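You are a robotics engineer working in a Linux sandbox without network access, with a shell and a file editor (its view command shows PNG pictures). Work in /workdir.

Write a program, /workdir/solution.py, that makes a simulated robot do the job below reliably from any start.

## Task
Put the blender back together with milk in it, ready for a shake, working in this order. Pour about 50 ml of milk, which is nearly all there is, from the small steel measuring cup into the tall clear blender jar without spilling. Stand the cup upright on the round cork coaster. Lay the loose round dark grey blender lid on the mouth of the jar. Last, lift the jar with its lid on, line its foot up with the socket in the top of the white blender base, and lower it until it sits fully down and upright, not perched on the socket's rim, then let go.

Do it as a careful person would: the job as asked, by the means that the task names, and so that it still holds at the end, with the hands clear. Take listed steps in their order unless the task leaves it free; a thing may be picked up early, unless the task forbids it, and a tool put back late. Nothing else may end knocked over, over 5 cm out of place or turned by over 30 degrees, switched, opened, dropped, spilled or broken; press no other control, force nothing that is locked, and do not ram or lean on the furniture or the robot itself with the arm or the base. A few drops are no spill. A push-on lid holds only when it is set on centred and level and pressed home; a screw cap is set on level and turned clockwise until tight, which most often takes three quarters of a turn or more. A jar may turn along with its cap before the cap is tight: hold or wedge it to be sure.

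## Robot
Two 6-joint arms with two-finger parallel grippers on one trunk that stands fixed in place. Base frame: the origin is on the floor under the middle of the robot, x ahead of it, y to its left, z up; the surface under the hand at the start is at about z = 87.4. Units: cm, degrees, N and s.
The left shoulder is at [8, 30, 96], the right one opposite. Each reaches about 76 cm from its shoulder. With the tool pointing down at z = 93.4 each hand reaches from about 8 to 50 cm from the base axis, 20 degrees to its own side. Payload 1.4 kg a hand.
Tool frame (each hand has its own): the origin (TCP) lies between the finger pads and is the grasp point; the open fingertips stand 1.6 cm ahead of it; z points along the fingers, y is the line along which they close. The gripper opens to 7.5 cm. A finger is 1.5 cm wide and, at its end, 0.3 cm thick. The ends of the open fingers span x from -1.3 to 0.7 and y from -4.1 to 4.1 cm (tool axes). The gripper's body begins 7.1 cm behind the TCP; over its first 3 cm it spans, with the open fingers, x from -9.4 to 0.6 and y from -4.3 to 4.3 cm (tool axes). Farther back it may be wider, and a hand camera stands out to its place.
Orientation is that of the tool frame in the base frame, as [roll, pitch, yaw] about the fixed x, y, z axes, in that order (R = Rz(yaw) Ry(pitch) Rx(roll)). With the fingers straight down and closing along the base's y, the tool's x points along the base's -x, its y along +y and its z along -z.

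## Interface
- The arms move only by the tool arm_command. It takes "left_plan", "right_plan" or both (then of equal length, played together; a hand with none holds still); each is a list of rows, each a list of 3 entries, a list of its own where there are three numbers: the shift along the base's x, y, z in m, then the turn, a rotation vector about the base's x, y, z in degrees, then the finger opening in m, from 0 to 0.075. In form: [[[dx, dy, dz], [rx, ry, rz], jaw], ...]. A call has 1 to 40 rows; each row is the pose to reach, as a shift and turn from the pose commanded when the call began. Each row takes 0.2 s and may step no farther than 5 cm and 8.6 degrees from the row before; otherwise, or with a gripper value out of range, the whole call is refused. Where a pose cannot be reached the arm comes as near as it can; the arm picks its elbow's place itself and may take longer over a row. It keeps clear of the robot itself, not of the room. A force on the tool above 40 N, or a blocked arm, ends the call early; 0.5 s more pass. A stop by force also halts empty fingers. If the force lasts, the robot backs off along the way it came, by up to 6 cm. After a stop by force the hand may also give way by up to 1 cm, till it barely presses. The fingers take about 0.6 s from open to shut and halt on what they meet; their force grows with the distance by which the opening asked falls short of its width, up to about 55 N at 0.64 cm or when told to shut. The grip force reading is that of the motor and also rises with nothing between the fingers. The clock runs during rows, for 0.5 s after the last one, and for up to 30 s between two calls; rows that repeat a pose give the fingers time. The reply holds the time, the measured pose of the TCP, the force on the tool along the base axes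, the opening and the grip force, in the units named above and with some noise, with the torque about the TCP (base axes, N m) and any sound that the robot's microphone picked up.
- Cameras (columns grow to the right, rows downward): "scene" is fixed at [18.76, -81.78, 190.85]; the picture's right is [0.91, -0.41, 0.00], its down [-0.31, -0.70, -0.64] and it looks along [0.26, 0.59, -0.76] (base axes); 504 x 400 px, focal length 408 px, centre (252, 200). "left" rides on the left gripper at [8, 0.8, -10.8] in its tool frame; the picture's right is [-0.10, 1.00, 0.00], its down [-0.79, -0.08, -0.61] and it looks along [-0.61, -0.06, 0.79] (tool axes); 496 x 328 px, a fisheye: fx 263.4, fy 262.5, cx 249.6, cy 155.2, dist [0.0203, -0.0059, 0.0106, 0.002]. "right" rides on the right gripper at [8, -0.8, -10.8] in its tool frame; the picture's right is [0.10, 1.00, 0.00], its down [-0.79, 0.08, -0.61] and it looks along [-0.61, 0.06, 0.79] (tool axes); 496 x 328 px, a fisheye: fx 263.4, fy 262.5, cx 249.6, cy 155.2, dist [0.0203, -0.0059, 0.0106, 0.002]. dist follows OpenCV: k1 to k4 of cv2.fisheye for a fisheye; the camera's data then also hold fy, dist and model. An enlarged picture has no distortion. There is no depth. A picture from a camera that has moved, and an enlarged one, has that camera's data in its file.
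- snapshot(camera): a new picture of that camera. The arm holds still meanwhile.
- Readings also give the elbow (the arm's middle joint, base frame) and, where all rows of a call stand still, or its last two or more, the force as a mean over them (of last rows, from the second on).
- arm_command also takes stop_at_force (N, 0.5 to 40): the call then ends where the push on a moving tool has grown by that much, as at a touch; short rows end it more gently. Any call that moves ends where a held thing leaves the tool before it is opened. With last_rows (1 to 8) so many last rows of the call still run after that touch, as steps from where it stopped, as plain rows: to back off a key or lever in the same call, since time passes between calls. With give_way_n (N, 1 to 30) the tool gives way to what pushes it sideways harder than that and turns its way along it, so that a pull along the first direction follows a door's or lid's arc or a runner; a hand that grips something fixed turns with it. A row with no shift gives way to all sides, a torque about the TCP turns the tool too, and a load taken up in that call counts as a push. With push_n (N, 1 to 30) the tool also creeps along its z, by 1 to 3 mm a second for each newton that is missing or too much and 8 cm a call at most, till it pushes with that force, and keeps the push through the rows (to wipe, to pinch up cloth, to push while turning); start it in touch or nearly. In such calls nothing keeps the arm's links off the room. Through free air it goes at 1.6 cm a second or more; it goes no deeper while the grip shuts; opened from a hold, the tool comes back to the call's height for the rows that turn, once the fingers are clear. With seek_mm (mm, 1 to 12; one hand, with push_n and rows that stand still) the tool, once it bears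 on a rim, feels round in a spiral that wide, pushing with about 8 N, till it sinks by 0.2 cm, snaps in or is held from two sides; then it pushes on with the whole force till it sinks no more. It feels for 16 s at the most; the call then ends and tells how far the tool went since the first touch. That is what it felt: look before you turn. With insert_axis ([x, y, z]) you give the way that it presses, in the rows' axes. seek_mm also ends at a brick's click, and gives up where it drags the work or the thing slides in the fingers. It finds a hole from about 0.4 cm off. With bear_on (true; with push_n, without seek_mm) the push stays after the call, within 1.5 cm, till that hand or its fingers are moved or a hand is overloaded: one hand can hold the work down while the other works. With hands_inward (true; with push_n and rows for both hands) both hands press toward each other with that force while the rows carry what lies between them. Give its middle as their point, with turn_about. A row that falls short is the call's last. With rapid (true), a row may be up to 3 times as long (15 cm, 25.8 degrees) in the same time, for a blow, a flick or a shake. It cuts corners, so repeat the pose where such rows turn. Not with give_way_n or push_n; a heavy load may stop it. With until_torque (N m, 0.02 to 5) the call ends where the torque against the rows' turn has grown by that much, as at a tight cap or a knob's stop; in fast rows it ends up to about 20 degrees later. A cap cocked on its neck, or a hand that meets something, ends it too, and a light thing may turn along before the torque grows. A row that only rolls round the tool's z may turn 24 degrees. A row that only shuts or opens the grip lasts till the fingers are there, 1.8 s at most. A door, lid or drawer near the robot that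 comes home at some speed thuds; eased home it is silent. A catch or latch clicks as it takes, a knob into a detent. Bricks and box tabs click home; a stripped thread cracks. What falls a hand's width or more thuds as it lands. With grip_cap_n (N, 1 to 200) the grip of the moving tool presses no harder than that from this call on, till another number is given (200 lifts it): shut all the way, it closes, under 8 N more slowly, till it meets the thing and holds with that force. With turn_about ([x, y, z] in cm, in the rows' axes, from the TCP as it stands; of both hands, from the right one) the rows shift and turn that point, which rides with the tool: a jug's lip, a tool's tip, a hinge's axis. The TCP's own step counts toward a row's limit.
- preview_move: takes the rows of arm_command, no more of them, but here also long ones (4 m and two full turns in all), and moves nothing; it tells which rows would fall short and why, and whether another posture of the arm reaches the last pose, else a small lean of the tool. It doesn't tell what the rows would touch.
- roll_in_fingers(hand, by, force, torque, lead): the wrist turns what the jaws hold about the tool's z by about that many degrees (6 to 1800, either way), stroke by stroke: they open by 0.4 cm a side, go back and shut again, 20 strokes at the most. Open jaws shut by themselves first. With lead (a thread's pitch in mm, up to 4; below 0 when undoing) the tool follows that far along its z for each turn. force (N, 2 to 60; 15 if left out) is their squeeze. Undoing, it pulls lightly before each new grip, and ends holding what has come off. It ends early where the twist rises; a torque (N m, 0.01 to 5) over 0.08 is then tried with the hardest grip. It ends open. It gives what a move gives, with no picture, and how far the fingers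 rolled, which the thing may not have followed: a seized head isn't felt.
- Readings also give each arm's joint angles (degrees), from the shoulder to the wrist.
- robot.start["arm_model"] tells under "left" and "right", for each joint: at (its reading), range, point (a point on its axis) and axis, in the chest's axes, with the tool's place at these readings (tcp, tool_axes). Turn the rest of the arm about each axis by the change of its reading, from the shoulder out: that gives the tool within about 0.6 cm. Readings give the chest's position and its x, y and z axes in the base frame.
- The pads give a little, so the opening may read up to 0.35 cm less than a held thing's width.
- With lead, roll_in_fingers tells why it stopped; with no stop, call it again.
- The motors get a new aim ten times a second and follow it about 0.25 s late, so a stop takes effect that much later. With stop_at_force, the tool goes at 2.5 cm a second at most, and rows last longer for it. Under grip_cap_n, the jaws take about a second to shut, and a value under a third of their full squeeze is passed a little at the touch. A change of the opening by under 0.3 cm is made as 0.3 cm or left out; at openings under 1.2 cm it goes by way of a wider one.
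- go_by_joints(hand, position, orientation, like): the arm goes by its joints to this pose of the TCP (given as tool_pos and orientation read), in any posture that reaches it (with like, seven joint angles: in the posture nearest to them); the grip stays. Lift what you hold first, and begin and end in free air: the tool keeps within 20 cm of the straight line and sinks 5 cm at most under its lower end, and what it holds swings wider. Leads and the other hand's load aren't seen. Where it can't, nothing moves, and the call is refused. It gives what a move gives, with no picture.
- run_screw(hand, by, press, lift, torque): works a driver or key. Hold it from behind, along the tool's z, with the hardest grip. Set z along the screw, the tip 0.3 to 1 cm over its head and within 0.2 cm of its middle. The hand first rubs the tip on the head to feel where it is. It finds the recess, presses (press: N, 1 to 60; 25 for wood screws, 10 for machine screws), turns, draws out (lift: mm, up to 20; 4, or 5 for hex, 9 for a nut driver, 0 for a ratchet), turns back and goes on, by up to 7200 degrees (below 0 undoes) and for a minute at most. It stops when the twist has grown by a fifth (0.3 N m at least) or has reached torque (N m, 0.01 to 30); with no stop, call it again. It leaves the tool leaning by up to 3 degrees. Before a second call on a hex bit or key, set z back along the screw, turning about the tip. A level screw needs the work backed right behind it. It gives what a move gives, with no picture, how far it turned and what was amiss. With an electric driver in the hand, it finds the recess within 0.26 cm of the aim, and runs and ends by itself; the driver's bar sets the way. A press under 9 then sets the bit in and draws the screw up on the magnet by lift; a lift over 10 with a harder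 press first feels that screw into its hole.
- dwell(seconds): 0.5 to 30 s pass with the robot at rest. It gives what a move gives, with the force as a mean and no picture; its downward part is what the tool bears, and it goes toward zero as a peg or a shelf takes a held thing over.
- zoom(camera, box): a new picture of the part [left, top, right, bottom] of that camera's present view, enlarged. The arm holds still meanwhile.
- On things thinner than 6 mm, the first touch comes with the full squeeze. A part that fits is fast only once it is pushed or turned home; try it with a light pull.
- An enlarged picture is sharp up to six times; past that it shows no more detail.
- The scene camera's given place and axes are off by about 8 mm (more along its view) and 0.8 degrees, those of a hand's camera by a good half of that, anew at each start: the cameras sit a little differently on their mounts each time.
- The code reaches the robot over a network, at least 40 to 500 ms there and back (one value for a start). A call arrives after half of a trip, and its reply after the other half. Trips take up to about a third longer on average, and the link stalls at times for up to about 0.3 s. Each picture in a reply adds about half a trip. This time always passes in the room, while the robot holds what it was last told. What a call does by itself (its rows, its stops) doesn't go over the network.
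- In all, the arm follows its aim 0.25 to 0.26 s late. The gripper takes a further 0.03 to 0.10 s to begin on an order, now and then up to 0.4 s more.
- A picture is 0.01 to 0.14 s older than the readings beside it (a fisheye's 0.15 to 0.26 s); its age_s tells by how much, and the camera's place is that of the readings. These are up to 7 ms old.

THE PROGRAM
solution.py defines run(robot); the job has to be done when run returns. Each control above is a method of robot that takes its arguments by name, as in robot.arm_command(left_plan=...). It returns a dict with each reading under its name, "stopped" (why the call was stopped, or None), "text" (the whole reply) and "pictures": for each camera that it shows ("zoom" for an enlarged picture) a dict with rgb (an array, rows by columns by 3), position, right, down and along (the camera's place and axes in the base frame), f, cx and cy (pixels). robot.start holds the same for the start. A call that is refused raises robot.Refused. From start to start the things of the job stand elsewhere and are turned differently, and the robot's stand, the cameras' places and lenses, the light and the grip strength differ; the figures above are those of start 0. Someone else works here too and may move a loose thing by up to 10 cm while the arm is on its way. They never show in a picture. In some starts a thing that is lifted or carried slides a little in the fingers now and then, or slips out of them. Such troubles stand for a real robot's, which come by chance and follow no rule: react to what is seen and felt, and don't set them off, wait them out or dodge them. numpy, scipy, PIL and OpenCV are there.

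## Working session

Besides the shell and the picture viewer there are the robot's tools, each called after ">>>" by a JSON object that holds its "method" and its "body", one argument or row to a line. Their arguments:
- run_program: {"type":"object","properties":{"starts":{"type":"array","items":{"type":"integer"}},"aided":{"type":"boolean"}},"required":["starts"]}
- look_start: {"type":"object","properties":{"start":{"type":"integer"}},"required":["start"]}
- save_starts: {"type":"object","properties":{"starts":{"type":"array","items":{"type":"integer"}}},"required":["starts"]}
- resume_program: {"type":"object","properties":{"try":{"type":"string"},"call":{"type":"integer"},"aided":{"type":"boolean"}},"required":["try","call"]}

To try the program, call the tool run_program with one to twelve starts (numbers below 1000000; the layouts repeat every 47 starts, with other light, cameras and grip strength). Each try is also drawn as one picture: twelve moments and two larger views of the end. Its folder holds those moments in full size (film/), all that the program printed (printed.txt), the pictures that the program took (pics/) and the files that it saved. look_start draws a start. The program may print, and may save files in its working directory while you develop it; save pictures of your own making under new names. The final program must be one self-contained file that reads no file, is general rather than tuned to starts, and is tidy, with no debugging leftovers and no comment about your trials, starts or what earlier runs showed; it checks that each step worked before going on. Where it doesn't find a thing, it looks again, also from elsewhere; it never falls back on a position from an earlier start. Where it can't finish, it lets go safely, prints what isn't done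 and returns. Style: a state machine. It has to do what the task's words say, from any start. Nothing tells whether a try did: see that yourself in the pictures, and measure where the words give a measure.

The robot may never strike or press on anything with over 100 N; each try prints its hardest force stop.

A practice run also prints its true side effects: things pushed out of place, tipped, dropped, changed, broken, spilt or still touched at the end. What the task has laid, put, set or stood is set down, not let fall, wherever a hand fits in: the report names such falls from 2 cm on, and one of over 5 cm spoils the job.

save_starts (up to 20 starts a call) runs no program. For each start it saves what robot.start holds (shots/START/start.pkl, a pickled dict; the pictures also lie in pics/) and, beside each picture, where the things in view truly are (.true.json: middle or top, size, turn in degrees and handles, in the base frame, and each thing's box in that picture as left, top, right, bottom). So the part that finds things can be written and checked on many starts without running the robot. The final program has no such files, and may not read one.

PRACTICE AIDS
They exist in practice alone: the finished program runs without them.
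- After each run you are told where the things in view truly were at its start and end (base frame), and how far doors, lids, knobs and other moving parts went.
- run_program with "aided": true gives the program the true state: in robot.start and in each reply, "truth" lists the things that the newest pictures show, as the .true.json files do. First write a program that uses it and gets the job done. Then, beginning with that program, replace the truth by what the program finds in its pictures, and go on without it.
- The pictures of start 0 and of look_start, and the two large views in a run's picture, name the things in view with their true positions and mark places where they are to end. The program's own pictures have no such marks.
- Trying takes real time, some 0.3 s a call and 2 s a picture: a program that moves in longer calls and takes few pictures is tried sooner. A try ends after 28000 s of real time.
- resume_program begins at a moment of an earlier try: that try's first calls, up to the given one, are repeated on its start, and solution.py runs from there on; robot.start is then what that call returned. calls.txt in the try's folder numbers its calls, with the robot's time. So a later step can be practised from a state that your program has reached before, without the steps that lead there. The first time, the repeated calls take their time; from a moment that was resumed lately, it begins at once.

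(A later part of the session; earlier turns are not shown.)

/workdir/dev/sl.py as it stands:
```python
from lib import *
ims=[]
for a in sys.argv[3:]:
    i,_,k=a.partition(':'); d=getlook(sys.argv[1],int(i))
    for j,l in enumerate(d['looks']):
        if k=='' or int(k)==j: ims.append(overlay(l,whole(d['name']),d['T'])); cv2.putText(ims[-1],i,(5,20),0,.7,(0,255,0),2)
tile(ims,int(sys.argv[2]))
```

>>> {"method": "run_program", "body": {
  "starts": [0,8,24,38],
  "aided": true
}}

```text
start 0: the program ran to its end; ended at 262 s after 213 calls; force stops 0; side effects: none; picture: runs/031_start0/film.png
truly, at the start (base frame, cm): measuring cup middle [49.5, -33.8, 94.0], turned -173.0 degrees; blender jar middle [48.7, -6.2, 102.4], turned -117.0 degrees; cork coaster middle [45.2, 15.9, 91.6], turned -55.0 degrees; blender jar lid middle [50.0, -50.0, 93.5], turned -180.0 degrees; blender base jar seat top [76.5, -26.5, 104.9], turned -80.0 degrees; knotted salt sachet middle [47.5, 38.5, 95.5], turned 180.0 degrees; crumpled freezer bag middle [57.0, 54.0, 93.1], turned 180.0 degrees; coffee carafe middle [46.1, -86.3, 104.2], turned 138.0 degrees; small cutting board middle [56.0, 58.5, 91.6], turned -180.0 degrees; corner cupboard door middle [25.3, -69.9, 48.7], turned to 0.0 degrees (shut 0.0, open 100.0); pot cupboard right door middle [39.9, 27.1, 48.7], turned to 0.0 degrees (shut 0.0, open 100.0)
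truly, at the end (base frame, cm): measuring cup middle [45.1, 6.6, 94.0], turned -170.0 degrees; blender jar middle [48.7, -6.2, 102.4], turned -117.0 degrees; cork coaster middle [45.2, 15.9, 91.6], turned -55.0 degrees; blender jar lid middle [50.0, -50.0, 93.5], turned -180.0 degrees; blender base jar seat top [76.5, -26.5, 104.9], turned -80.0 degrees; knotted salt sachet middle [47.5, 38.5, 95.5], turned 180.0 degrees; aluminium dutch pot middle [-7.3, -76.5, 97.7], turned -155.0 degrees; aluminium dutch pot lid middle [-7.3, -76.5, 104.8], turned -155.0 degrees
truly, parts that move: corner cupboard door turns from 0 (shut) to 100 (open) degrees: 0 at the start, 0 to 0 on the way, 0 at the end; pot cupboard right door turns from 0 (shut) to 100 (open) degrees: 0 at the start, 0 to 0 on the way, 0 at the end; blender base dial turns from 0 (shut) to 140 (open) degrees: 0 at the start, 0 to 0 on the way, 0 at the end; kettle switch turns from 0 (shut) to 14 (open) degrees: 0 at the start, 0 to 0 on the way, 0 at the end; kettle lid turns from 0 (shut) to 82 (open) degrees: -0 at the start, -0 to -0 on the way, -0 at the end; toaster cancel button slides from 0 (shut) to 2 (open) mm: -0 at the start, -0 to -0 on the way, -0 at the end; coffee maker brew button slides from 0 (shut) to 3 (open) mm: -0 at the start, -0 to -0 on the way, -0 at the end; breakfast top drawer slides from 0 (shut) to 400 (open) mm: 0 at the start, 0 to 0 on the way, 0 at the end
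stand_cup: no grip on the cup leads to its goal
stand_cup: no grip on the cup leads to its goal
stand_cup: no grip on the cup leads to its goal
stand_cup: no grip on the cup leads to its goal
stand_cup: no grip on the cup leads to its goal
stand_cup: no grip on the cup leads to its goal
stand_cup: no grip on the cup leads to its goal
stand_cup: no grip on the cup leads to its goal
stand_cup: no grip on the cup leads to its goal
stand_cup: no grip on the cup leads to its goal
stand_cup: no grip on the cup leads to its goal
stand_cup: no grip on the cup leads to its goal
stand_cup: no grip on the cup leads to its goal
stand_cup: no grip on the cup leads to its goal
stand_cup: no grip on the cup leads to its goal
stand_cup: no grip on the cup leads to its goal
Not done: stand the cup on the coaster; lay the lid on the jar; seat the jar in the base

start 8: the program ran to its end; ended at 742 s after 567 calls; force stops 0; side effects: none; picture: runs/031_start8/film.png
truly, at the start (base frame, cm): measuring cup middle [48.3, -18.3, 94.0], turned 7.0 degrees; blender jar middle [54.6, 0.0, 102.4], turned 180.0 degrees; cork coaster middle [49.2, 25.1, 91.6], turned -172.0 degrees; blender jar lid middle [50.0, -40.0, 93.5], turned -180.0 degrees; blender base jar seat top [76.5, -16.5, 104.9], turned -80.0 degrees; knotted salt sachet middle [47.5, 48.5, 95.5], turned 180.0 degrees; blender base dial middle [66.7, -18.2, 98.4], turned to 0.0 degrees (shut 0.0, open 140.0); kettle switch middle [69.4, -31.0, 95.2], turned to 0.0 degrees (shut 0.0, open 14.0); pot cupboard right door middle [39.9, 37.1, 48.7], turned to 0.0 degrees (shut 0.0, open 100.0); broccoli floret middle [68.2, 18.7, 105.2], turned -104.0 degrees; broccoli floret middle [68.3, 15.1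, 101.3], turned -31.0 degrees; crumpled freezer bag middle [57.0, 64.0, 93.1], turned 180.0 degrees; breakfast top drawer middle [57.8, -1.7, 70.4], slid to 0.0 (shut 0.0, open 40.0)
truly, at the end (base frame, cm): measuring cup middle [46.9, 22.7, 94.5], turned -130.0 degrees; blender jar middle [74.5, -18.4, 115.9], turned 45.0 degrees; cork coaster middle [49.8, 25.7, 91.6], turned -172.0 degrees; blender jar lid middle [76.3, -16.5, 128.4], turned 166.0 degrees; aluminium dutch pot lid middle [-7.3, -66.5, 104.8], turned -155.0 degrees; aluminium dutch pot middle [-7.3, -66.5, 97.7], turned -155.0 degrees; knotted salt sachet middle [47.5, 48.5, 95.5], turned 180.0 degrees
truly, parts that move: blender base dial turns from 0 (shut) to 140 (open) degrees: 0 at the start, 0 to 0 on the way, 0 at the end; kettle switch turns from 0 (shut) to 14 (open) degrees: 0 at the start, 0 to 0 on the way, 0 at the end; pot cupboard right door turns from 0 (shut) to 100 (open) degrees: 0 at the start, 0 to 0 on the way, 0 at the end; breakfast top drawer slides from 0 (shut) to 400 (open) mm: 0 at the start, 0 to 0 on the way, 0 at the end; coffee maker brew button slides from 0 (shut) to 3 (open) mm: -0 at the start, -0 to -0 on the way, -0 at the end; kettle lid turns from 0 (shut) to 82 (open) degrees: -0 at the start, -0 to -0 on the way, -0 at the end; toaster cancel button slides from 0 (shut) to 2 (open) mm: -0 at the start, -0 to -0 on the way, -0 at the end; toaster browning dial turns from 0 (shut) to 250 (open) degrees: 100 at the start, 100 to 100 on the way, 100 at the end
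take_cup: the cup is not where the hand went for it
take_cup: the cup is not where the hand went for it
take_cup: the cup is not where the hand went for it
take_cup: the cup is not where the hand went for it
take_cup: the cup is not where the hand went for it
About 48 of 68 ml are in the jar.
seat_jar: it found no way there; nothing moved
seat_jar: it found no way there; nothing moved
seat_jar: it found no way there; nothing moved
The blender is ready.

start 24: the program ran to its end; ended at 280 s after 238 calls; force stops 0; side effects: none; picture: runs/031_start24/film.png
truly, at the start (base frame, cm): measuring cup middle [51.5, -30.7, 94.0], turned -173.0 degrees; blender jar middle [54.6, -15.0, 102.4], turned 180.0 degrees; cork coaster middle [45.4, 15.2, 91.6], turned -130.0 degrees; blender jar lid middle [50.0, -55.0, 93.5], turned -180.0 degrees; blender base jar seat top [76.5, -31.5, 104.9], turned -80.0 degrees; knotted salt sachet middle [47.5, 33.5, 95.5], turned 180.0 degrees; crumpled freezer bag middle [57.0, 49.0, 93.1], turned 180.0 degrees; small cutting board middle [56.0, 53.5, 91.6], turned -180.0 degrees; breakfast top drawer middle [57.8, -16.7, 70.4], slid to 0.0 (shut 0.0, open 40.0); blender base dial middle [66.7, -33.2, 98.4], turned to 0.0 degrees (shut 0.0, open 140.0); pot cupboard right door middle [39.9, 22.1, 48.7], turned to 0.0 degrees (shut 0.0, open 100.0); kettle switch middle [69.4, -46.0, 95.2], turned to 0.0 degrees (shut 0.0, open 14.0)
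truly, at the end (base frame, cm): measuring cup middle [40.4, -4.2, 94.0], turned -160.0 degrees; blender jar middle [52.8, -14.8, 102.4], turned 159.0 degrees; cork coaster middle [45.4, 15.2, 91.6], turned -130.0 degrees; blender jar lid middle [50.0, -55.0, 93.5], turned -180.0 degrees; blender base jar seat top [76.5, -31.5, 104.9], turned -80.0 degrees; knotted salt sachet middle [47.5, 33.5, 95.5], turned 180.0 degrees; small cutting board middle [56.0, 53.5, 91.6], turned -180.0 degrees; crumpled freezer bag middle [57.0, 49.0, 93.1], turned 180.0 degrees; aluminium dutch pot middle [-7.3, -81.5, 97.7], turned -155.0 degrees; aluminium dutch pot lid middle [-7.3, -81.5, 104.8], turned -155.0 degrees
truly, parts that move: breakfast top drawer slides from 0 (shut) to 400 (open) mm: 0 at the start, 0 to 0 on the way, 0 at the end; blender base dial turns from 0 (shut) to 140 (open) degrees: 0 at the start, 0 to 0 on the way, 0 at the end; pot cupboard right door turns from 0 (shut) to 100 (open) degrees: 0 at the start, 0 to 0 on the way, 0 at the end; kettle switch turns from 0 (shut) to 14 (open) degrees: 0 at the start, 0 to 0 on the way, 0 at the end; kettle lid turns from 0 (shut) to 82 (open) degrees: -0 at the start, -0 to -0 on the way, -0 at the end; toaster cancel button slides from 0 (shut) to 2 (open) mm: -0 at the start, -0 to -0 on the way, -0 at the end
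calibrate: the jar has moved
stand_cup: no grip on the cup leads to its goal
stand_cup: no grip on the cup leads to its goal
stand_cup: no grip on the cup leads to its goal
stand_cup: no grip on the cup leads to its goal
stand_cup: no grip on the cup leads to its goal
stand_cup: no grip on the cup leads to its goal
stand_cup: no grip on the cup leads to its goal
stand_cup: no grip on the cup leads to its goal
stand_cup: no grip on the cup leads to its goal
stand_cup: no grip on the cup leads to its goal
stand_cup: no grip on the cup leads to its goal
stand_cup: no grip on the cup leads to its goal
stand_cup: no grip on the cup leads to its goal
stand_cup: no grip on the cup leads to its goal
stand_cup: no grip on the cup leads to its goal
Not done: stand the cup on the coaster; lay the lid on the jar; seat the jar in the base

start 38: the program ran to its end; ended at 409 s after 284 calls; force stops 0; side effects: none; picture: runs/031_start38/film.png
truly, at the start (base frame, cm): measuring cup middle [45.4, -21.1, 94.0], turned -145.0 degrees; blender jar middle [42.6, 12.1, 102.4], turned -88.0 degrees; cork coaster middle [45.5, 28.7, 91.6], turned 6.0 degrees; blender jar lid middle [50.0, -40.0, 93.5], turned -180.0 degrees; blender base jar seat top [76.5, -16.5, 104.9], turned -80.0 degrees; knotted salt sachet middle [47.5, 48.5, 95.5], turned 180.0 degrees; kettle switch middle [69.4, -31.0, 95.2], turned to 0.0 degrees (shut 0.0, open 14.0); pot cupboard right door middle [39.9, 37.1, 48.7], turned to 0.0 degrees (shut 0.0, open 100.0); broccoli floret middle [68.2, 18.7, 105.2], turned -104.0 degrees; broccoli floret middle [68.3, 15.1, 101.3], turned -31.0 degrees; blender base dial middle [66.7, -18.2, 98.4], turned to 0.0 degrees (shut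 0.0, open 140.0); crumpled freezer bag middle [57.0, 64.0, 93.1], turned 180.0 degrees; coffee carafe middle [46.1, -76.3, 104.2], turned 138.0 degrees; broccoli floret middle [71.4, 13.5, 96.0], turned -87.0 degrees; broccoli floret middle [70.0, 10.7, 98.8], turned 165.0 degrees
truly, at the end (base frame, cm): measuring cup middle [45.4, -21.1, 94.0], turned -145.0 degrees; blender jar middle [42.6, 12.1, 102.4], turned -88.0 degrees; cork coaster middle [45.5, 28.7, 91.6], turned 6.0 degrees; blender jar lid middle [50.0, -40.0, 93.5], turned -180.0 degrees; blender base jar seat top [76.5, -16.5, 104.9], turned -80.0 degrees; aluminium dutch pot middle [-7.3, -66.5, 97.7], turned -155.0 degrees; aluminium dutch pot lid middle [-7.3, -66.5, 104.8], turned -155.0 degrees; knotted salt sachet middle [47.5, 48.5, 95.5], turned 180.0 degrees
truly, parts that move: kettle switch turns from 0 (shut) to 14 (open) degrees: 0 at the start, 0 to 0 on the way, 0 at the end; pot cupboard right door turns from 0 (shut) to 100 (open) degrees: 0 at the start, 0 to 0 on the way, 0 at the end; blender base dial turns from 0 (shut) to 140 (open) degrees: 0 at the start, 0 to 0 on the way, 0 at the end; coffee maker brew button slides from 0 (shut) to 3 (open) mm: -0 at the start, -0 to -0 on the way, -0 at the end; kettle lid turns from 0 (shut) to 82 (open) degrees: -0 at the start, -0 to -0 on the way, -0 at the end; toaster cancel button slides from 0 (shut) to 2 (open) mm: -0 at the start, -0 to -0 on the way, -0 at the end; toaster browning dial turns from 0 (shut) to 250 (open) degrees: 100 at the start, 100 to 100 on the way, 100 at the end; breakfast top drawer slides from 0 (shut) to 400 (open) mm: 0 at the start, 0 to 0 on the way, 0 at the end
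take_cup: the cup is not where the hand went for it
take_cup: the cup is not where the hand went for it
take_cup: the cup is not where the hand went for it
take_cup: the cup is not where the hand went for it
take_cup: the cup is not where the hand went for it
take_cup: the cup is not where the hand went for it
take_cup: the cup is not where the hand went for it
take_cup: the cup is not where the hand went for it
take_cup: the cup is not where the hand went for it
take_cup: the cup is not where the hand went for it
take_cup: the cup is not where the hand went for it
take_cup: the cup is not where the hand went for it
take_cup: the cup is not where the hand went for it
take_cup: the cup is not where the hand went for it
take_cup: the cup is not where the hand went for it
take_cup: the cup is not where the hand went for it
Not done: pour the milk; stand the cup on the coaster; lay the lid on the jar; seat the jar in the base
```

```bash
cd /workdir; sed -n 1,200p runs/031_start8/log.txt | grep -v "^.\{0,12\}refine" | cut -c1-200
```

```text
   0 #0 == survey real 0 cpu 0 pics 0
  12 #11 fit base (75.88,-15.04,91.40 h0.0 t0.0) d [-0.1  -0.17] sure 1.46 [0.53] TRUE [76.5, -16.5, 104.9] y-80.0 tNone z0 L0
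  12 #11 == calibrate real 14 cpu 2 pics 5
  12 #15 fit jar (51.10,1.83,91.40 h0.1 t0.0) d [ 0.   -0.02] sure 1.35 [0.37] [0.33] TRUE [54.6, 0.0, 102.4] y180.0 t0 z91.4 L1
  12 #19 fit cup (42.98,-17.11,91.40 h6.7 t0.0) d [ 0.09 -0.05] sure 1.95 [0.7] [0.82] TRUE [48.3, -18.3, 94.0] y7.0 t0 z91.4 L2
  12 #23 fit lid (48.75,-38.66,91.40 h0.0 t0.0) d [-0.   -0.02] sure 1.60 [0.67] TRUE [50.0, -40.0, 93.5] y-180.0 t0 z91.4 L3
  12 #27 fit coaster (48.36,27.96,91.40 h0.0 t0.0) d [0.05 0.06] sure 2.19 [0.92] TRUE [49.2, 25.1, 91.6] y-172.0 t0 z91.4 L4
 142 #86 cal left 8 [ 0.4  0.3 -0.7 -0.5  2.3 -2.6 -0.6 -0.1 -0.1  0.2  0.2  0.2 -0.3 -0.3  0. ]
 142 #86 cal right 8 [ 0.6 -0.  -0.3 -1.8  0.3 -0.6 -0.6  0.2 -0.1 -0.4  0.2  0.8 -0.1  0.5 -0. ]
 146 #87 == take_cup real 204 cpu 52 pics 60
 150 #94 milk 68.0 [70.7, 67.6] L11
 150 #96 plan cup 6.8 right rim45 (44.44,-17.75,91.40 h-105.0 t0.0)
 158 #101 fit cup (44.26,-18.34,91.40 h6.2 t0.0) d [-0.02  0.03] sure 1.46 [0.72 0.6 ] [0.02 0.46] TRUE [48.3, -18.3, 94.0] y7.0 t0 z91.4 L14
 165 #106 closed 0.55
 168 #110 held cup (43.96,-19.02,92.66 h7.6 t8.3) d [-0.27 -0.72 -0.76] [-5.4  5.8  1.3] [0.3  0.66] w 0.55 TRUE [48.4, -18.4, 96.0] y8.0 t1 z93.2 L15
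 180 #116 held cup (44.63,-18.78,94.76 h-104.8 t8.9) d [ 0.4  -0.85  0.58] [-8.4 -1.6  0.7] [0.7  0.56] w 0.55 TRUE [43.2, -23.0, 98.1] y-105.0 t10 z94.1 L16
 185 #120 held cup (44.18,-17.60,93.99 h-104.8 t1.2) d [-0.13  0.11  0.06] [0.6 0.6 0.1] [0.71 0.55] w 0.55 TRUE [42.9, -22.3, 96.8] y-105.0 t1 z94.0 L17
 193 #125 lowered [ 0.18 -0.04 -0.04]
 200 #131 == take_cup real 268 cpu 60 pics 81
 200 #133 plan cup 0.5 right hdl58 None
 211 #138 fit cup (44.48,-18.77,91.40 h97.8 t0.0) d [-0.16 -0.81] sure 1.02 [0.   0.47] [-0.03  0.52] TRUE [43.2, -22.4, 94.0] y-106.0 t0 z91.4 L21
 211 #138 PRINT take_cup: the cup is not where the hand went for it
 211 #138 == recover real 281 cpu 62 pics 86
 213 #140 == take_cup real 283 cpu 62 pics 87
 213 #142 fit cup (49.08,-18.62,91.40 h116.4 t0.0) d [4.6  0.15] sure 0.62 [0.24] [0.19] TRUE [43.2, -22.4, 94.0] y-106.0 t0 z91.4 L23
 220 #145 fit cup (44.55,-17.91,91.40 h-105.3 t0.0) d [0.08 0.87] sure 1.81 [0.65] [0.8] TRUE [43.2, -22.4, 94.0] y-106.0 t0 z91.4 L24
 220 #146 fit cup (44.60,-17.96,91.40 h-105.8 t0.0) d [ 0.05 -0.05] sure 2.02 [0.73] [0.88] TRUE [43.2, -22.4, 94.0] y-106.0 t0 z91.4 L25
 220 #147 plan cup 0.5 right hdl58 None
 232 #156 fit cup (44.41,-18.73,91.40 h103.8 t0.0) d [-0.2  -0.77] sure 0.80 [0.05 0.47] [-0.02  0.44] TRUE [43.2, -22.4, 94.0] y-106.0 t0 z91.4 L27
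 232 #156 PRINT take_cup: the cup is not where the hand went for it
 232 #156 == recover real 305 cpu 65 pics 98
 234 #158 == take_cup real 307 cpu 65 pics 99
 234 #160 plan cup 1.5 right hdl58 None
 238 #165 fit cup (44.42,-18.48,91.40 h101.1 t0.0) d [-0.27 -0.8 ] sure 0.98 [0.01 0.49] [0.11 0.42] TRUE [43.2, -22.4, 94.0] y-106.0 t0 z91.4 L30
 238 #165 PRINT take_cup: the cup is not where the hand went for it
 238 #165 == recover real 314 cpu 67 pics 104
 239 #167 == take_cup real 316 cpu 67 pics 105
 239 #169 fit cup (52.13,-19.51,91.40 h-19.7 t0.0) d [ 7.44 -1.83] sure 0.71 [0.28] [0.21] TRUE [43.2, -22.4, 94.0] y-106.0 t0 z91.4 L32
 239 #170 fit cup (52.17,-19.50,91.40 h-22.6 t0.0) d [0.05 0.01] sure 0.52 [0.19] [0.16] TRUE [43.2, -22.4, 94.0] y-106.0 t0 z91.4 L33
 248 #173 fit cup (44.61,-17.95,91.40 h-105.7 t0.0) d [-0.08 -0.26] sure 1.88 [0.68] [0.77] TRUE [43.2, -22.4, 94.0] y-106.0 t0 z91.4 L34
 248 #174 fit cup (44.60,-17.96,91.40 h-105.8 t0.0) d [-0.01 -0.01] sure 1.99 [0.72] [0.87] TRUE [43.2, -22.4, 94.0] y-106.0 t0 z91.4 L35
 248 #175 plan cup 1.5 right hdl58 None
 259 #184 fit cup (44.37,-18.32,91.40 h100.6 t0.0) d [-0.24 -0.36] sure 1.05 [0.08 0.47] [0.06 0.49] TRUE [43.2, -22.4, 94.0] y-106.0 t0 z91.4 L37
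 259 #184 PRINT take_cup: the cup is not where the hand went for it
 259 #184 == recover real 339 cpu 71 pics 117
 261 #186 == take_cup real 340 cpu 71 pics 118
 261 #188 fit cup (49.04,-18.79,91.40 h125.5 t0.0) d [ 4.68 -0.48] sure 0.81 [0.33] [0.24] TRUE [43.2, -22.4, 94.0] y-106.0 t0 z91.4 L39
 261 #189 fit cup (49.80,-19.52,91.40 h117.3 t0.0) d [ 0.76 -0.72] sure 0.73 [0.26] [0.22] TRUE [43.2, -22.4, 94.0] y-106.0 t0 z91.4 L40
 269 #192 fit cup (44.60,-17.94,91.40 h-105.6 t0.0) d [0.23 0.38] sure 1.84 [0.66] [0.79] TRUE [43.2, -22.4, 94.0] y-106.0 t0 z91.4 L41
 269 #193 fit cup (44.60,-17.96,91.40 h-105.8 t0.0) d [ 0.   -0.02] sure 2.01 [0.72] [0.88] TRUE [43.2, -22.4, 94.0] y-106.0 t0 z91.4 L42
 269 #194 plan cup 2.5 right hdl58 None
 281 #203 fit cup (44.43,-18.69,91.40 h100.9 t0.0) d [-0.17 -0.74] sure 1.01 [0.01 0.49] [0.08 0.46] TRUE [43.2, -22.4, 94.0] y-106.0 t0 z91.4 L44
 281 #203 PRINT take_cup: the cup is not where the hand went for it
 281 #203 == recover real 362 cpu 74 pics 130
 283 #205 == take_cup real 364 cpu 74 pics 131
 283 #207 fit cup (49.86,-19.76,91.40 h-13.6 t0.0) d [ 5.42 -1.06] sure 0.71 [0.25] [0.26] TRUE [43.2, -22.4, 94.0] y-106.0 t0 z91.4 L46
 283 #208 fit cup (49.84,-19.68,91.40 h-12.3 t0.0) d [-0.02  0.07] sure 0.64 [0.27] [0.19] TRUE [43.2, -22.4, 94.0] y-106.0 t0 z91.4 L47
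 290 #211 fit cup (44.59,-17.88,91.40 h-105.7 t0.0) d [0.16 0.81] sure 1.86 [0.67] [0.79] TRUE [43.2, -22.4, 94.0] y-106.0 t0 z91.4 L48
 290 #212 fit cup (44.55,-17.89,91.40 h-105.3 t0.0) d [-0.04 -0.01] sure 2.00 [0.72] [0.88] TRUE [43.2, -22.4, 94.0] y-106.0 t0 z91.4 L49
 290 #213 plan cup 2.5 right hdl58 None
 302 #222 fit cup (44.40,-18.55,91.40 h-105.3 t0.0) d [-0.15 -0.66] sure 1.40 [0.   0.51] [-0.02  0.52] TRUE [43.2, -22.4, 94.0] y-106.0 t0 z91.4 L51
 308 #226 closed 1.8
 311 #230 held cup (44.56,-17.68,93.48 h-107.4 t3.3) d [ 0.26  0.85 -0.15] [ 3.  -1.1 -1.8] [0.65 0.54] w 1.8 TRUE [43.1, -22.4, 96.2] y-107.0 t1 z93.5 L52
 314 #231 == pour real 398 cpu 79 pics 145
 324 #240 held cup (48.36,4.09,115.22 h-137.6 t1.2) d [-0.01 -0.3   0.09] [-0.1 -0.6 -2.5] [0.65 0.48] w 1.8 TRUE [45.3, 0.8, 117.7] y-134.0 t4 z114.6 L53
 329 #244 held cup (46.89,6.22,116.67 h-134.8 t38.5) d [ 0.04  0.11 -0.06] [-1.  -0.8  0.2] [0.69 0.52] w 1.8 TRUE [45.2, 1.6, 118.6] y-130.0 t40 z113.9 L54
 336 #247 held cup (46.35,6.17,118.60 h-135.1 t65.4) d [0.03 0.01 0.02] [ 0.1  0.1 -0.1] [0.51 0.45] w 1.8 TRUE [45.1, 1.0, 119.4] y-131.0 t67 z114.5 L55
 352 #252 == stand_cup real 487 cpu 85 pics 156
 352 #253 plan cup 0.2 right hdl58 None
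 362 #262 held cup (48.69,24.01,94.28 h-137.2 t0.6) d [-0.15 -1.   -0.  ] [-0.2 -0.7 -2.5] [0.56 0.49] w 1.8 TRUE [46.2, 21.1, 96.3] y-131.0 t5 z93.0 L57
 367 #267 held cup (48.75,25.41,94.39 h-133.7 t1.0) d [-0.16  0.11 -0.07] [0.3 1.  1.1] [0.53 0.48] w 1.8 TRUE [46.6, 22.3, 96.4] y-129.0 t5 z93.0 L58
 379 #276 lowered [0.39 0.46 0.55]
 386 #284 == check_milk real 552 cpu 91 pics 169
 386 #286 missing? cup [0.07 0.48] TRUE [46.9, 22.7, 94.5] y-130.0 t0 z91.9 L63
 400 #295 milk 20.4 [20.7, 20.2] L64
 400 #295 PRINT About 48 of 68 ml are in the jar.
 402 #296 == place_jar real 570 cpu 92 pics 177
 402 #297 plan jar 7.2 right b-100/l96/z14 (44.44,-7.75,91.40 h-90.0 t0.0)
 418 #308 fit jar (52.03,0.45,91.40 h1.1 t0.0) d [-0.02 -0.05] sure 1.21 [0.4  0.13] [0.4  0.58] TRUE [54.6, 0.0, 102.4] y180.0 t0 z91.4 L66
 426 #313 closed 1.58
 429 #317 held jar (52.07,0.19,92.75 h1.1 t0.9) d [ 0.01 -0.1  -0.08] [ 0.  -0.1  0.1] [0.4 0.3] w 1.58 TRUE [54.9, 0.0, 103.6] y180.0 t1 z92.3 L67
 442 #328 held jar (44.85,-8.02,93.96 h-90.4 t1.2) d [0.58 0.04 0.12] [-0.2 -1.2 -0.1] [0.29 0.4 ] w 1.58 TRUE [44.5, -11.5, 104.7] y88.0 t2 z93.3 L68
 452 #332 lowered [ 0.21 -0.04  0.08]
 460 #339 == place_jar real 649 cpu 104 pics 195
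 460 #340 plan jar 1.3 right b-59/l100/z14 None
 461 #341 == take_lid real 653 cpu 105 pics 196
 461 #343 plan lid 0.1 right hdl52 None
 470 #350 fit lid (50.40,-39.58,91.40 h0.0 t0.0) d [-0.01 -0.13] sure 1.38 [0.5  0.53] TRUE [50.0, -40.0, 93.5] y-180.0 t0 z91.4 L74
 475 #353 closed 3.86
 478 #357 held lid (50.18,-39.51,93.04 h-0.3 t3.2) d [-0.18  0.02 -0.39] [-0.7  2.6 -0.4] [0.48 0.43] w 3.86 TRUE [50.0, -40.1, 95.4] y180.0 t1 z93.3 L75
 482 #358 == lay_lid real 706 cpu 109 pics 204
 491 #368 held lid (44.48,-8.32,115.70 h30.3 t2.8) d [0.26 0.08 0.23] [ 1.3 -2.5  0.8] [0.52 0.66] w 3.86 TRUE [44.2, -8.8, 117.9] y-150.0 t2 z115.4 L77
 496 #372 held lid (44.54,-8.35,114.54 h30.0 t0.3) d [-0.03 -0.05 -0.01] [-0.   0.2  0.5] [0.54 0.62] w 3.86 TRUE [44.4, -8.8, 116.7] y-151.0 t1 z114.5 L78
 507 #378 lowered [ 0.04 -0.15 -0.09]
 511 #384 see_askew lid True (44.57,-8.24,112.60 h-0.0 t0.9) d [ 0.01  0.21 -0.2 ] [0.71 0.61] TRUE [44.4, -8.7, 114.9] y-151.0 t0 z112.8 L80
 515 #385 == take_jar real 796 cpu 117 pics 216
 515 #386 plan closed jar 1.3 right b-59/l100/z14 None
 525 #393 fit closed jar (44.51,-8.34,91.40 h-90.7 t0.0) d [0.02 0.02] sure 1.66 [0.68 0.34] [0.62 0.57] TRUE [44.3, -11.4, 102.4] y89.0 t0 z91.4 L82
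 533 #397 closed 1.51
 536 #401 held closed jar (40.49,-11.05,92.48 h-87.8 t13.9) d [-4.16 -2.75 -1.35] [-7.9 11.9  2. ] [0.69 0.32] w 1.51 TRUE [42.6, -12.5, 103.6] y92.0 t14 z90.1 L83
 542 #402 == seat_jar real 846 cpu 125 pics 223
 542 #403 PRINT seat_jar: it found no way there; nothing moved
 542 #403 == recover real 847 cpu 125 pics 224
 547 #407 == take_jar real 851 cpu 125 pics 225
 547 #407 plan closed jar 1.1 right b-59/l100/z14 None
 548 #408 == seat_jar real 852 cpu 125 pics 225
 548 #409 PRINT seat_jar: it found no way there; nothing moved
 548 #409 == recover real 855 cpu 127 pics 226
 551 #411 == take_jar real 856 cpu 127 pics 227
 551 #411 plan closed jar 1.1 right b-59/l100/z14 None
 552 #412 == seat_jar real 857 cpu 127 pics 227
 552 #413 PRINT seat_jar: it found no way there; nothing moved
 552 #413 == recover real 860 cpu 128 pics 228
 555 #415 == take_jar real 862 cpu 128 pics 229
 555 #415 plan closed jar 1.1 right b-59/l100/z14 None
 556 #416 == seat_jar real 862 cpu 128 pics 229
 574 #435 helper True [ 0.55 -0.18 -0.54] eye [ 47.  14. 112.] base (76.68,-15.77,91.40 h0.0 t0.0) [0.36 0.04] L84
 574 #438 held closed jar (71.81,-14.95,108.82 h-133.9 t16.8) d [-4.75  0.92 -1.57] [ 2.5 16.3  0.2] [0.68 0.38] w 1.51 TRUE [72.9, -18.3, 120.1] y46.0 t16 z106.3 L85
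 584 #446 held closed jar (76.45,-15.89,109.03 h-135.2 t0.6) d [-0.24 -0.08 -0.1 ] [-0.4 -0.   0.1] [0.7  0.33] w 1.51 TRUE [74.4, -18.5, 120.3] y45.0 t1 z109.1 L86
 594 #454 held closed jar (76.93,-15.93,108.38 h-134.9 t0.8) d [ 0.22 -0.08 -0.07] [-0.7 -0.5  0. ] [0.65 0.29] w 1.51 TRUE [74.6, -18.4, 119.7] y45.0 t0 z108.6 L87
 603 #462 held closed jar (76.45,-15.61,108.71 h-134.9 t1.0) d [-0.18  0.02 -0.03] [ 0.8  0.7 -0.1] [0.69 0.35] w 1.51 TRUE [74.4, -18.5, 120.1] y45.0 t0 z109.0 L88
 612 #470 held closed jar (76.71,-15.78,108.73 h-135.0 t0.4) d [-0.02  0.13  0.03] [-0.1 -0.2  0.1] [0.72 0.33] w 1.51 TRUE [74.5, -18.5, 120.1] y45.0 t1 z109.0 L89
 618 #474 held closed jar (76.95,-15.88,107.59 h-135.0 t2.0) d [ 0.24 -0.18  0.06] [-0.7 -0.7 -0.1] [0.68 0.4 ] w 1.51 TRUE [74.2, -18.5, 118.9] y45.0 t2 z107.6 L90
 624 #478 held closed jar (76.88,-15.78,107.39 h-135.1 t0.7) d [ 0.07 -0.19 -0.04] [ 0.1 -0.1 -0.3] [0.66 0.37] w 1.51 TRUE [74.7, -18.4, 118.7] y45.0 t1 z107.5 L91
 634 #486 held closed jar (76.34,-15.37,108.68 h-134.6 t1.3) d [-0.28  0.22 -0.13] [0.5 1.1 0.2] [0.68 0.35] w 1.51 TRUE [74.4, -18.3, 120.1] y46.0 t1 z109.0 L92
 643 #494 held closed jar (77.04,-15.83,108.37 h-134.9 t1.2) d [ 0.27 -0.06 -0.05] [-0.7 -0.9  0.1] [0.64 0.31] w 1.51 TRUE [74.5, -18.4, 119.8] y45.0 t1 z108.7 L93
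 653 #502 held closed jar (76.41,-15.50,109.04 h-134.7 t1.2) d [-0.27  0.21  0.07] [0.6 0.8 0.3] [0.7  0.36] w 1.51 TRUE [74.3, -18.5, 120.4] y45.0 t1 z109.3 L94
 663 #511 held closed jar (76.96,-15.89,107.56 h-135.2 t2.0) d [ 0.17 -0.12  0.03] [-0.4 -0.6 -0.3] [0.66 0.4 ] w 1.51 TRUE [74.2, -18.6, 118.9] y45.0 t2 z107.6 L95
 669 #515 held closed jar (76.95,-15.85,107.48 h-135.2 t0.9) d [ 0.07 -0.04 -0.08] [-0.1 -0.1  0.2] [0.67 0.46] w 1.51 TRUE [74.7, -18.6, 119.0] y45.0 t1 z107.8 L96
 679 #523 held closed jar (76.74,-15.16,108.74 h-134.3 t1.2) d [-0.21  0.31  0.08] [0.8 0.6 0.4] [0.71 0.37] w 1.51 TRUE [74.6, -18.3, 120.2] y45.0 t1 z109.0 L97
 688 #531 held closed jar (77.06,-15.61,108.77 h-135.5 t0.5) d [ 0.12 -0.25  0.07] [-0.  -0.3 -0.7] [0.67 0.37] w 1.51 TRUE [74.7, -18.4, 120.2] y45.0 t1 z109.0 L98
 697 #539 held closed jar (76.90,-15.38,108.26 h-134.6 t0.7) d [-0.08  0.23 -0.17] [-0.1  0.3  0.5] [0.68 0.29] w 1.51 TRUE [74.8, -18.2, 119.8] y45.0 t1 z108.6 L99
 707 #548 held closed jar (76.83,-15.44,106.66 h-135.2 t0.5) d [-0.01 -0.02  0.09] [-0.  -0.  -0.4] [0.66 0.31] w 1.51 TRUE [74.6, -18.4, 118.2] y45.0 t0 z107.1 L100
 715 #553 held closed jar (76.71,-15.38,104.37 h-134.4 t0.4) d [0.22 0.23 0.44] [ 0.5 -1.   0.3] [0.64 0.33] w 1.51 TRUE [74.5, -18.4, 115.9] y45.0 t0 z104.9 L101
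 727 #557 == inspect real 1127 cpu 208 pics 288
 741 #564 see_askew closed jar True (76.66,-15.51,104.66 h-134.5 t0.7) d [-0.05 -0.13 -0.24] [0.59] TRUE [74.5, -18.4, 115.9] y45.0 t0 z104.9 L104
 741 #564 PRINT The blender is ready.
```

```bash
cd /workdir; grep -n -A12 "== pour" runs/031_start0/log.txt | cut -c1-200; grep -A14 -m1 "== take_cup" runs/031_start38/log.txt | cut -c1-200
```

```text
24: 152 #110 == pour real 223 cpu 57 pics 73
25- 162 #119 held cup (46.32,-3.46,114.84 h-165.7 t1.1) d [ 0.04 -0.45  0.11] [-1.4 -0.4 -0.9] [0.6  0.56] w 1.75 TRUE [42.1, -4.0, 117.2] y-171.0 t1 z114.4 L16
26- 166 #123 held cup (46.10,0.01,117.19 h-165.0 t39.8) d [-0.07  0.24  0.01] [0.4 0.5 0.1] [0.6  0.54] w 1.75 TRUE [42.4, -2.5, 119.4] y-169.0 t39 z114.3 L17
27- 173 #126 held cup (46.13,-0.60,119.15 h-165.7 t65.6) d [ 0.22 -0.03  0.18] [-0.1 -0.5 -0.6] [0.6  0.51] w 1.75 TRUE [42.4, -4.0, 120.2] y-168.0 t66 z115.2 L18
28- 188 #130 == stand_cup real 303 cpu 63 pics 84
29- 188 #131 refine coaster True (47.52,-8.44,91.40 h0.0 t0.0) d [ 0.04 -0.    0.  ] [0.81] TRUE [45.2, 15.9, 91.6] y-55.0 t0 z91.4 L19
30- 188 #131 PRINT stand_cup: no grip on the cup leads to its goal
31- 188 #131 == recover real 305 cpu 64 pics 85
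32- 191 #133 == stand_cup real 309 cpu 64 pics 86
33- 191 #134 refine coaster True (47.52,-8.44,91.40 h0.0 t0.0) d [0. 0. 0.] [0.83] TRUE [45.2, 15.9, 91.6] y-55.0 t0 z91.4 L20
34- 191 #134 PRINT stand_cup: no grip on the cup leads to its goal
35- 191 #134 == recover real 311 cpu 66 pics 87
36- 193 #136 == stand_cup real 313 cpu 66 pics 88
 156 #86 == take_cup real 204 cpu 52 pics 60
 156 #87 refine cup True (48.51,-18.37,91.40 h-144.7 t0.0) d [-0.01  0.01  0.  ] [0.73] TRUE [45.4, -21.1, 94.0] y-145.0 t0 z91.4 L10
 161 #93 milk 64.6 [-1.0, 64.6] L11
 161 #94 refine cup False (48.51,-18.37,91.40 h-144.7 t0.0) d [0. 0. 0.] [0.] TRUE [45.4, -21.1, 94.0] y-145.0 t0 z91.4 L12
 161 #95 fit cup (43.99,-24.63,91.40 h-44.0 t0.0) d [-4.52 -6.26] sure 0.55 [0.49] [0.17] TRUE [45.4, -21.1, 94.0] y-145.0 t0 z91.4 L13
 169 #98 fit cup (48.49,-18.34,91.40 h-144.5 t0.0) d [-0.02  0.03] sure 1.75 [0.63] [0.6] TRUE [45.4, -21.1, 94.0] y-145.0 t0 z91.4 L14
 169 #99 fit cup (48.51,-18.38,91.40 h-144.8 t0.0) d [ 0.02 -0.04] sure 2.01 [0.72] [0.68] TRUE [45.4, -21.1, 94.0] y-145.0 t0 z91.4 L15
 169 #100 refine jar True (42.11,9.75,91.40 h91.6 t0.0) d [-0.01  0.01  0.  ] [0.46] TRUE [42.6, 12.1, 102.4] y-88.0 t0 z91.4 L16
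 169 #100 plan cup 5.2 right hdl58 None
 183 #109 fit cup (48.51,-18.40,91.40 h-65.2 t0.0) d [ 0.   -0.02] sure 1.16 [0.66 0.47] [0.16 0.49] TRUE [45.4, -21.1, 94.0] y-145.0 t0 z91.4 L17
 183 #109 PRINT take_cup: the cup is not where the hand went for it
 183 #109 == recover real 237 cpu 57 pics 77
 186 #111 == take_cup real 238 cpu 58 pics 78
 186 #112 refine cup True (48.50,-18.33,91.40 h-66.6 t0.0) d [-0.01  0.07  0.  ] [0.65] TRUE [45.4, -21.1, 94.0] y-145.0 t0 z91.4 L18
 186 #113 refine jar True (42.15,9.72,91.40 h92.1 t0.0) d [ 0.04 -0.03  0.  ] [0.47] TRUE [42.6, 12.1, 102.4] y-88.0 t0 z91.4 L19
```

```bash
cd /workdir/dev; export OMP_NUM_THREADS=1; python sl.py 031_start8 3 15 21 51:1 58:1
```

```text
(no output)
```

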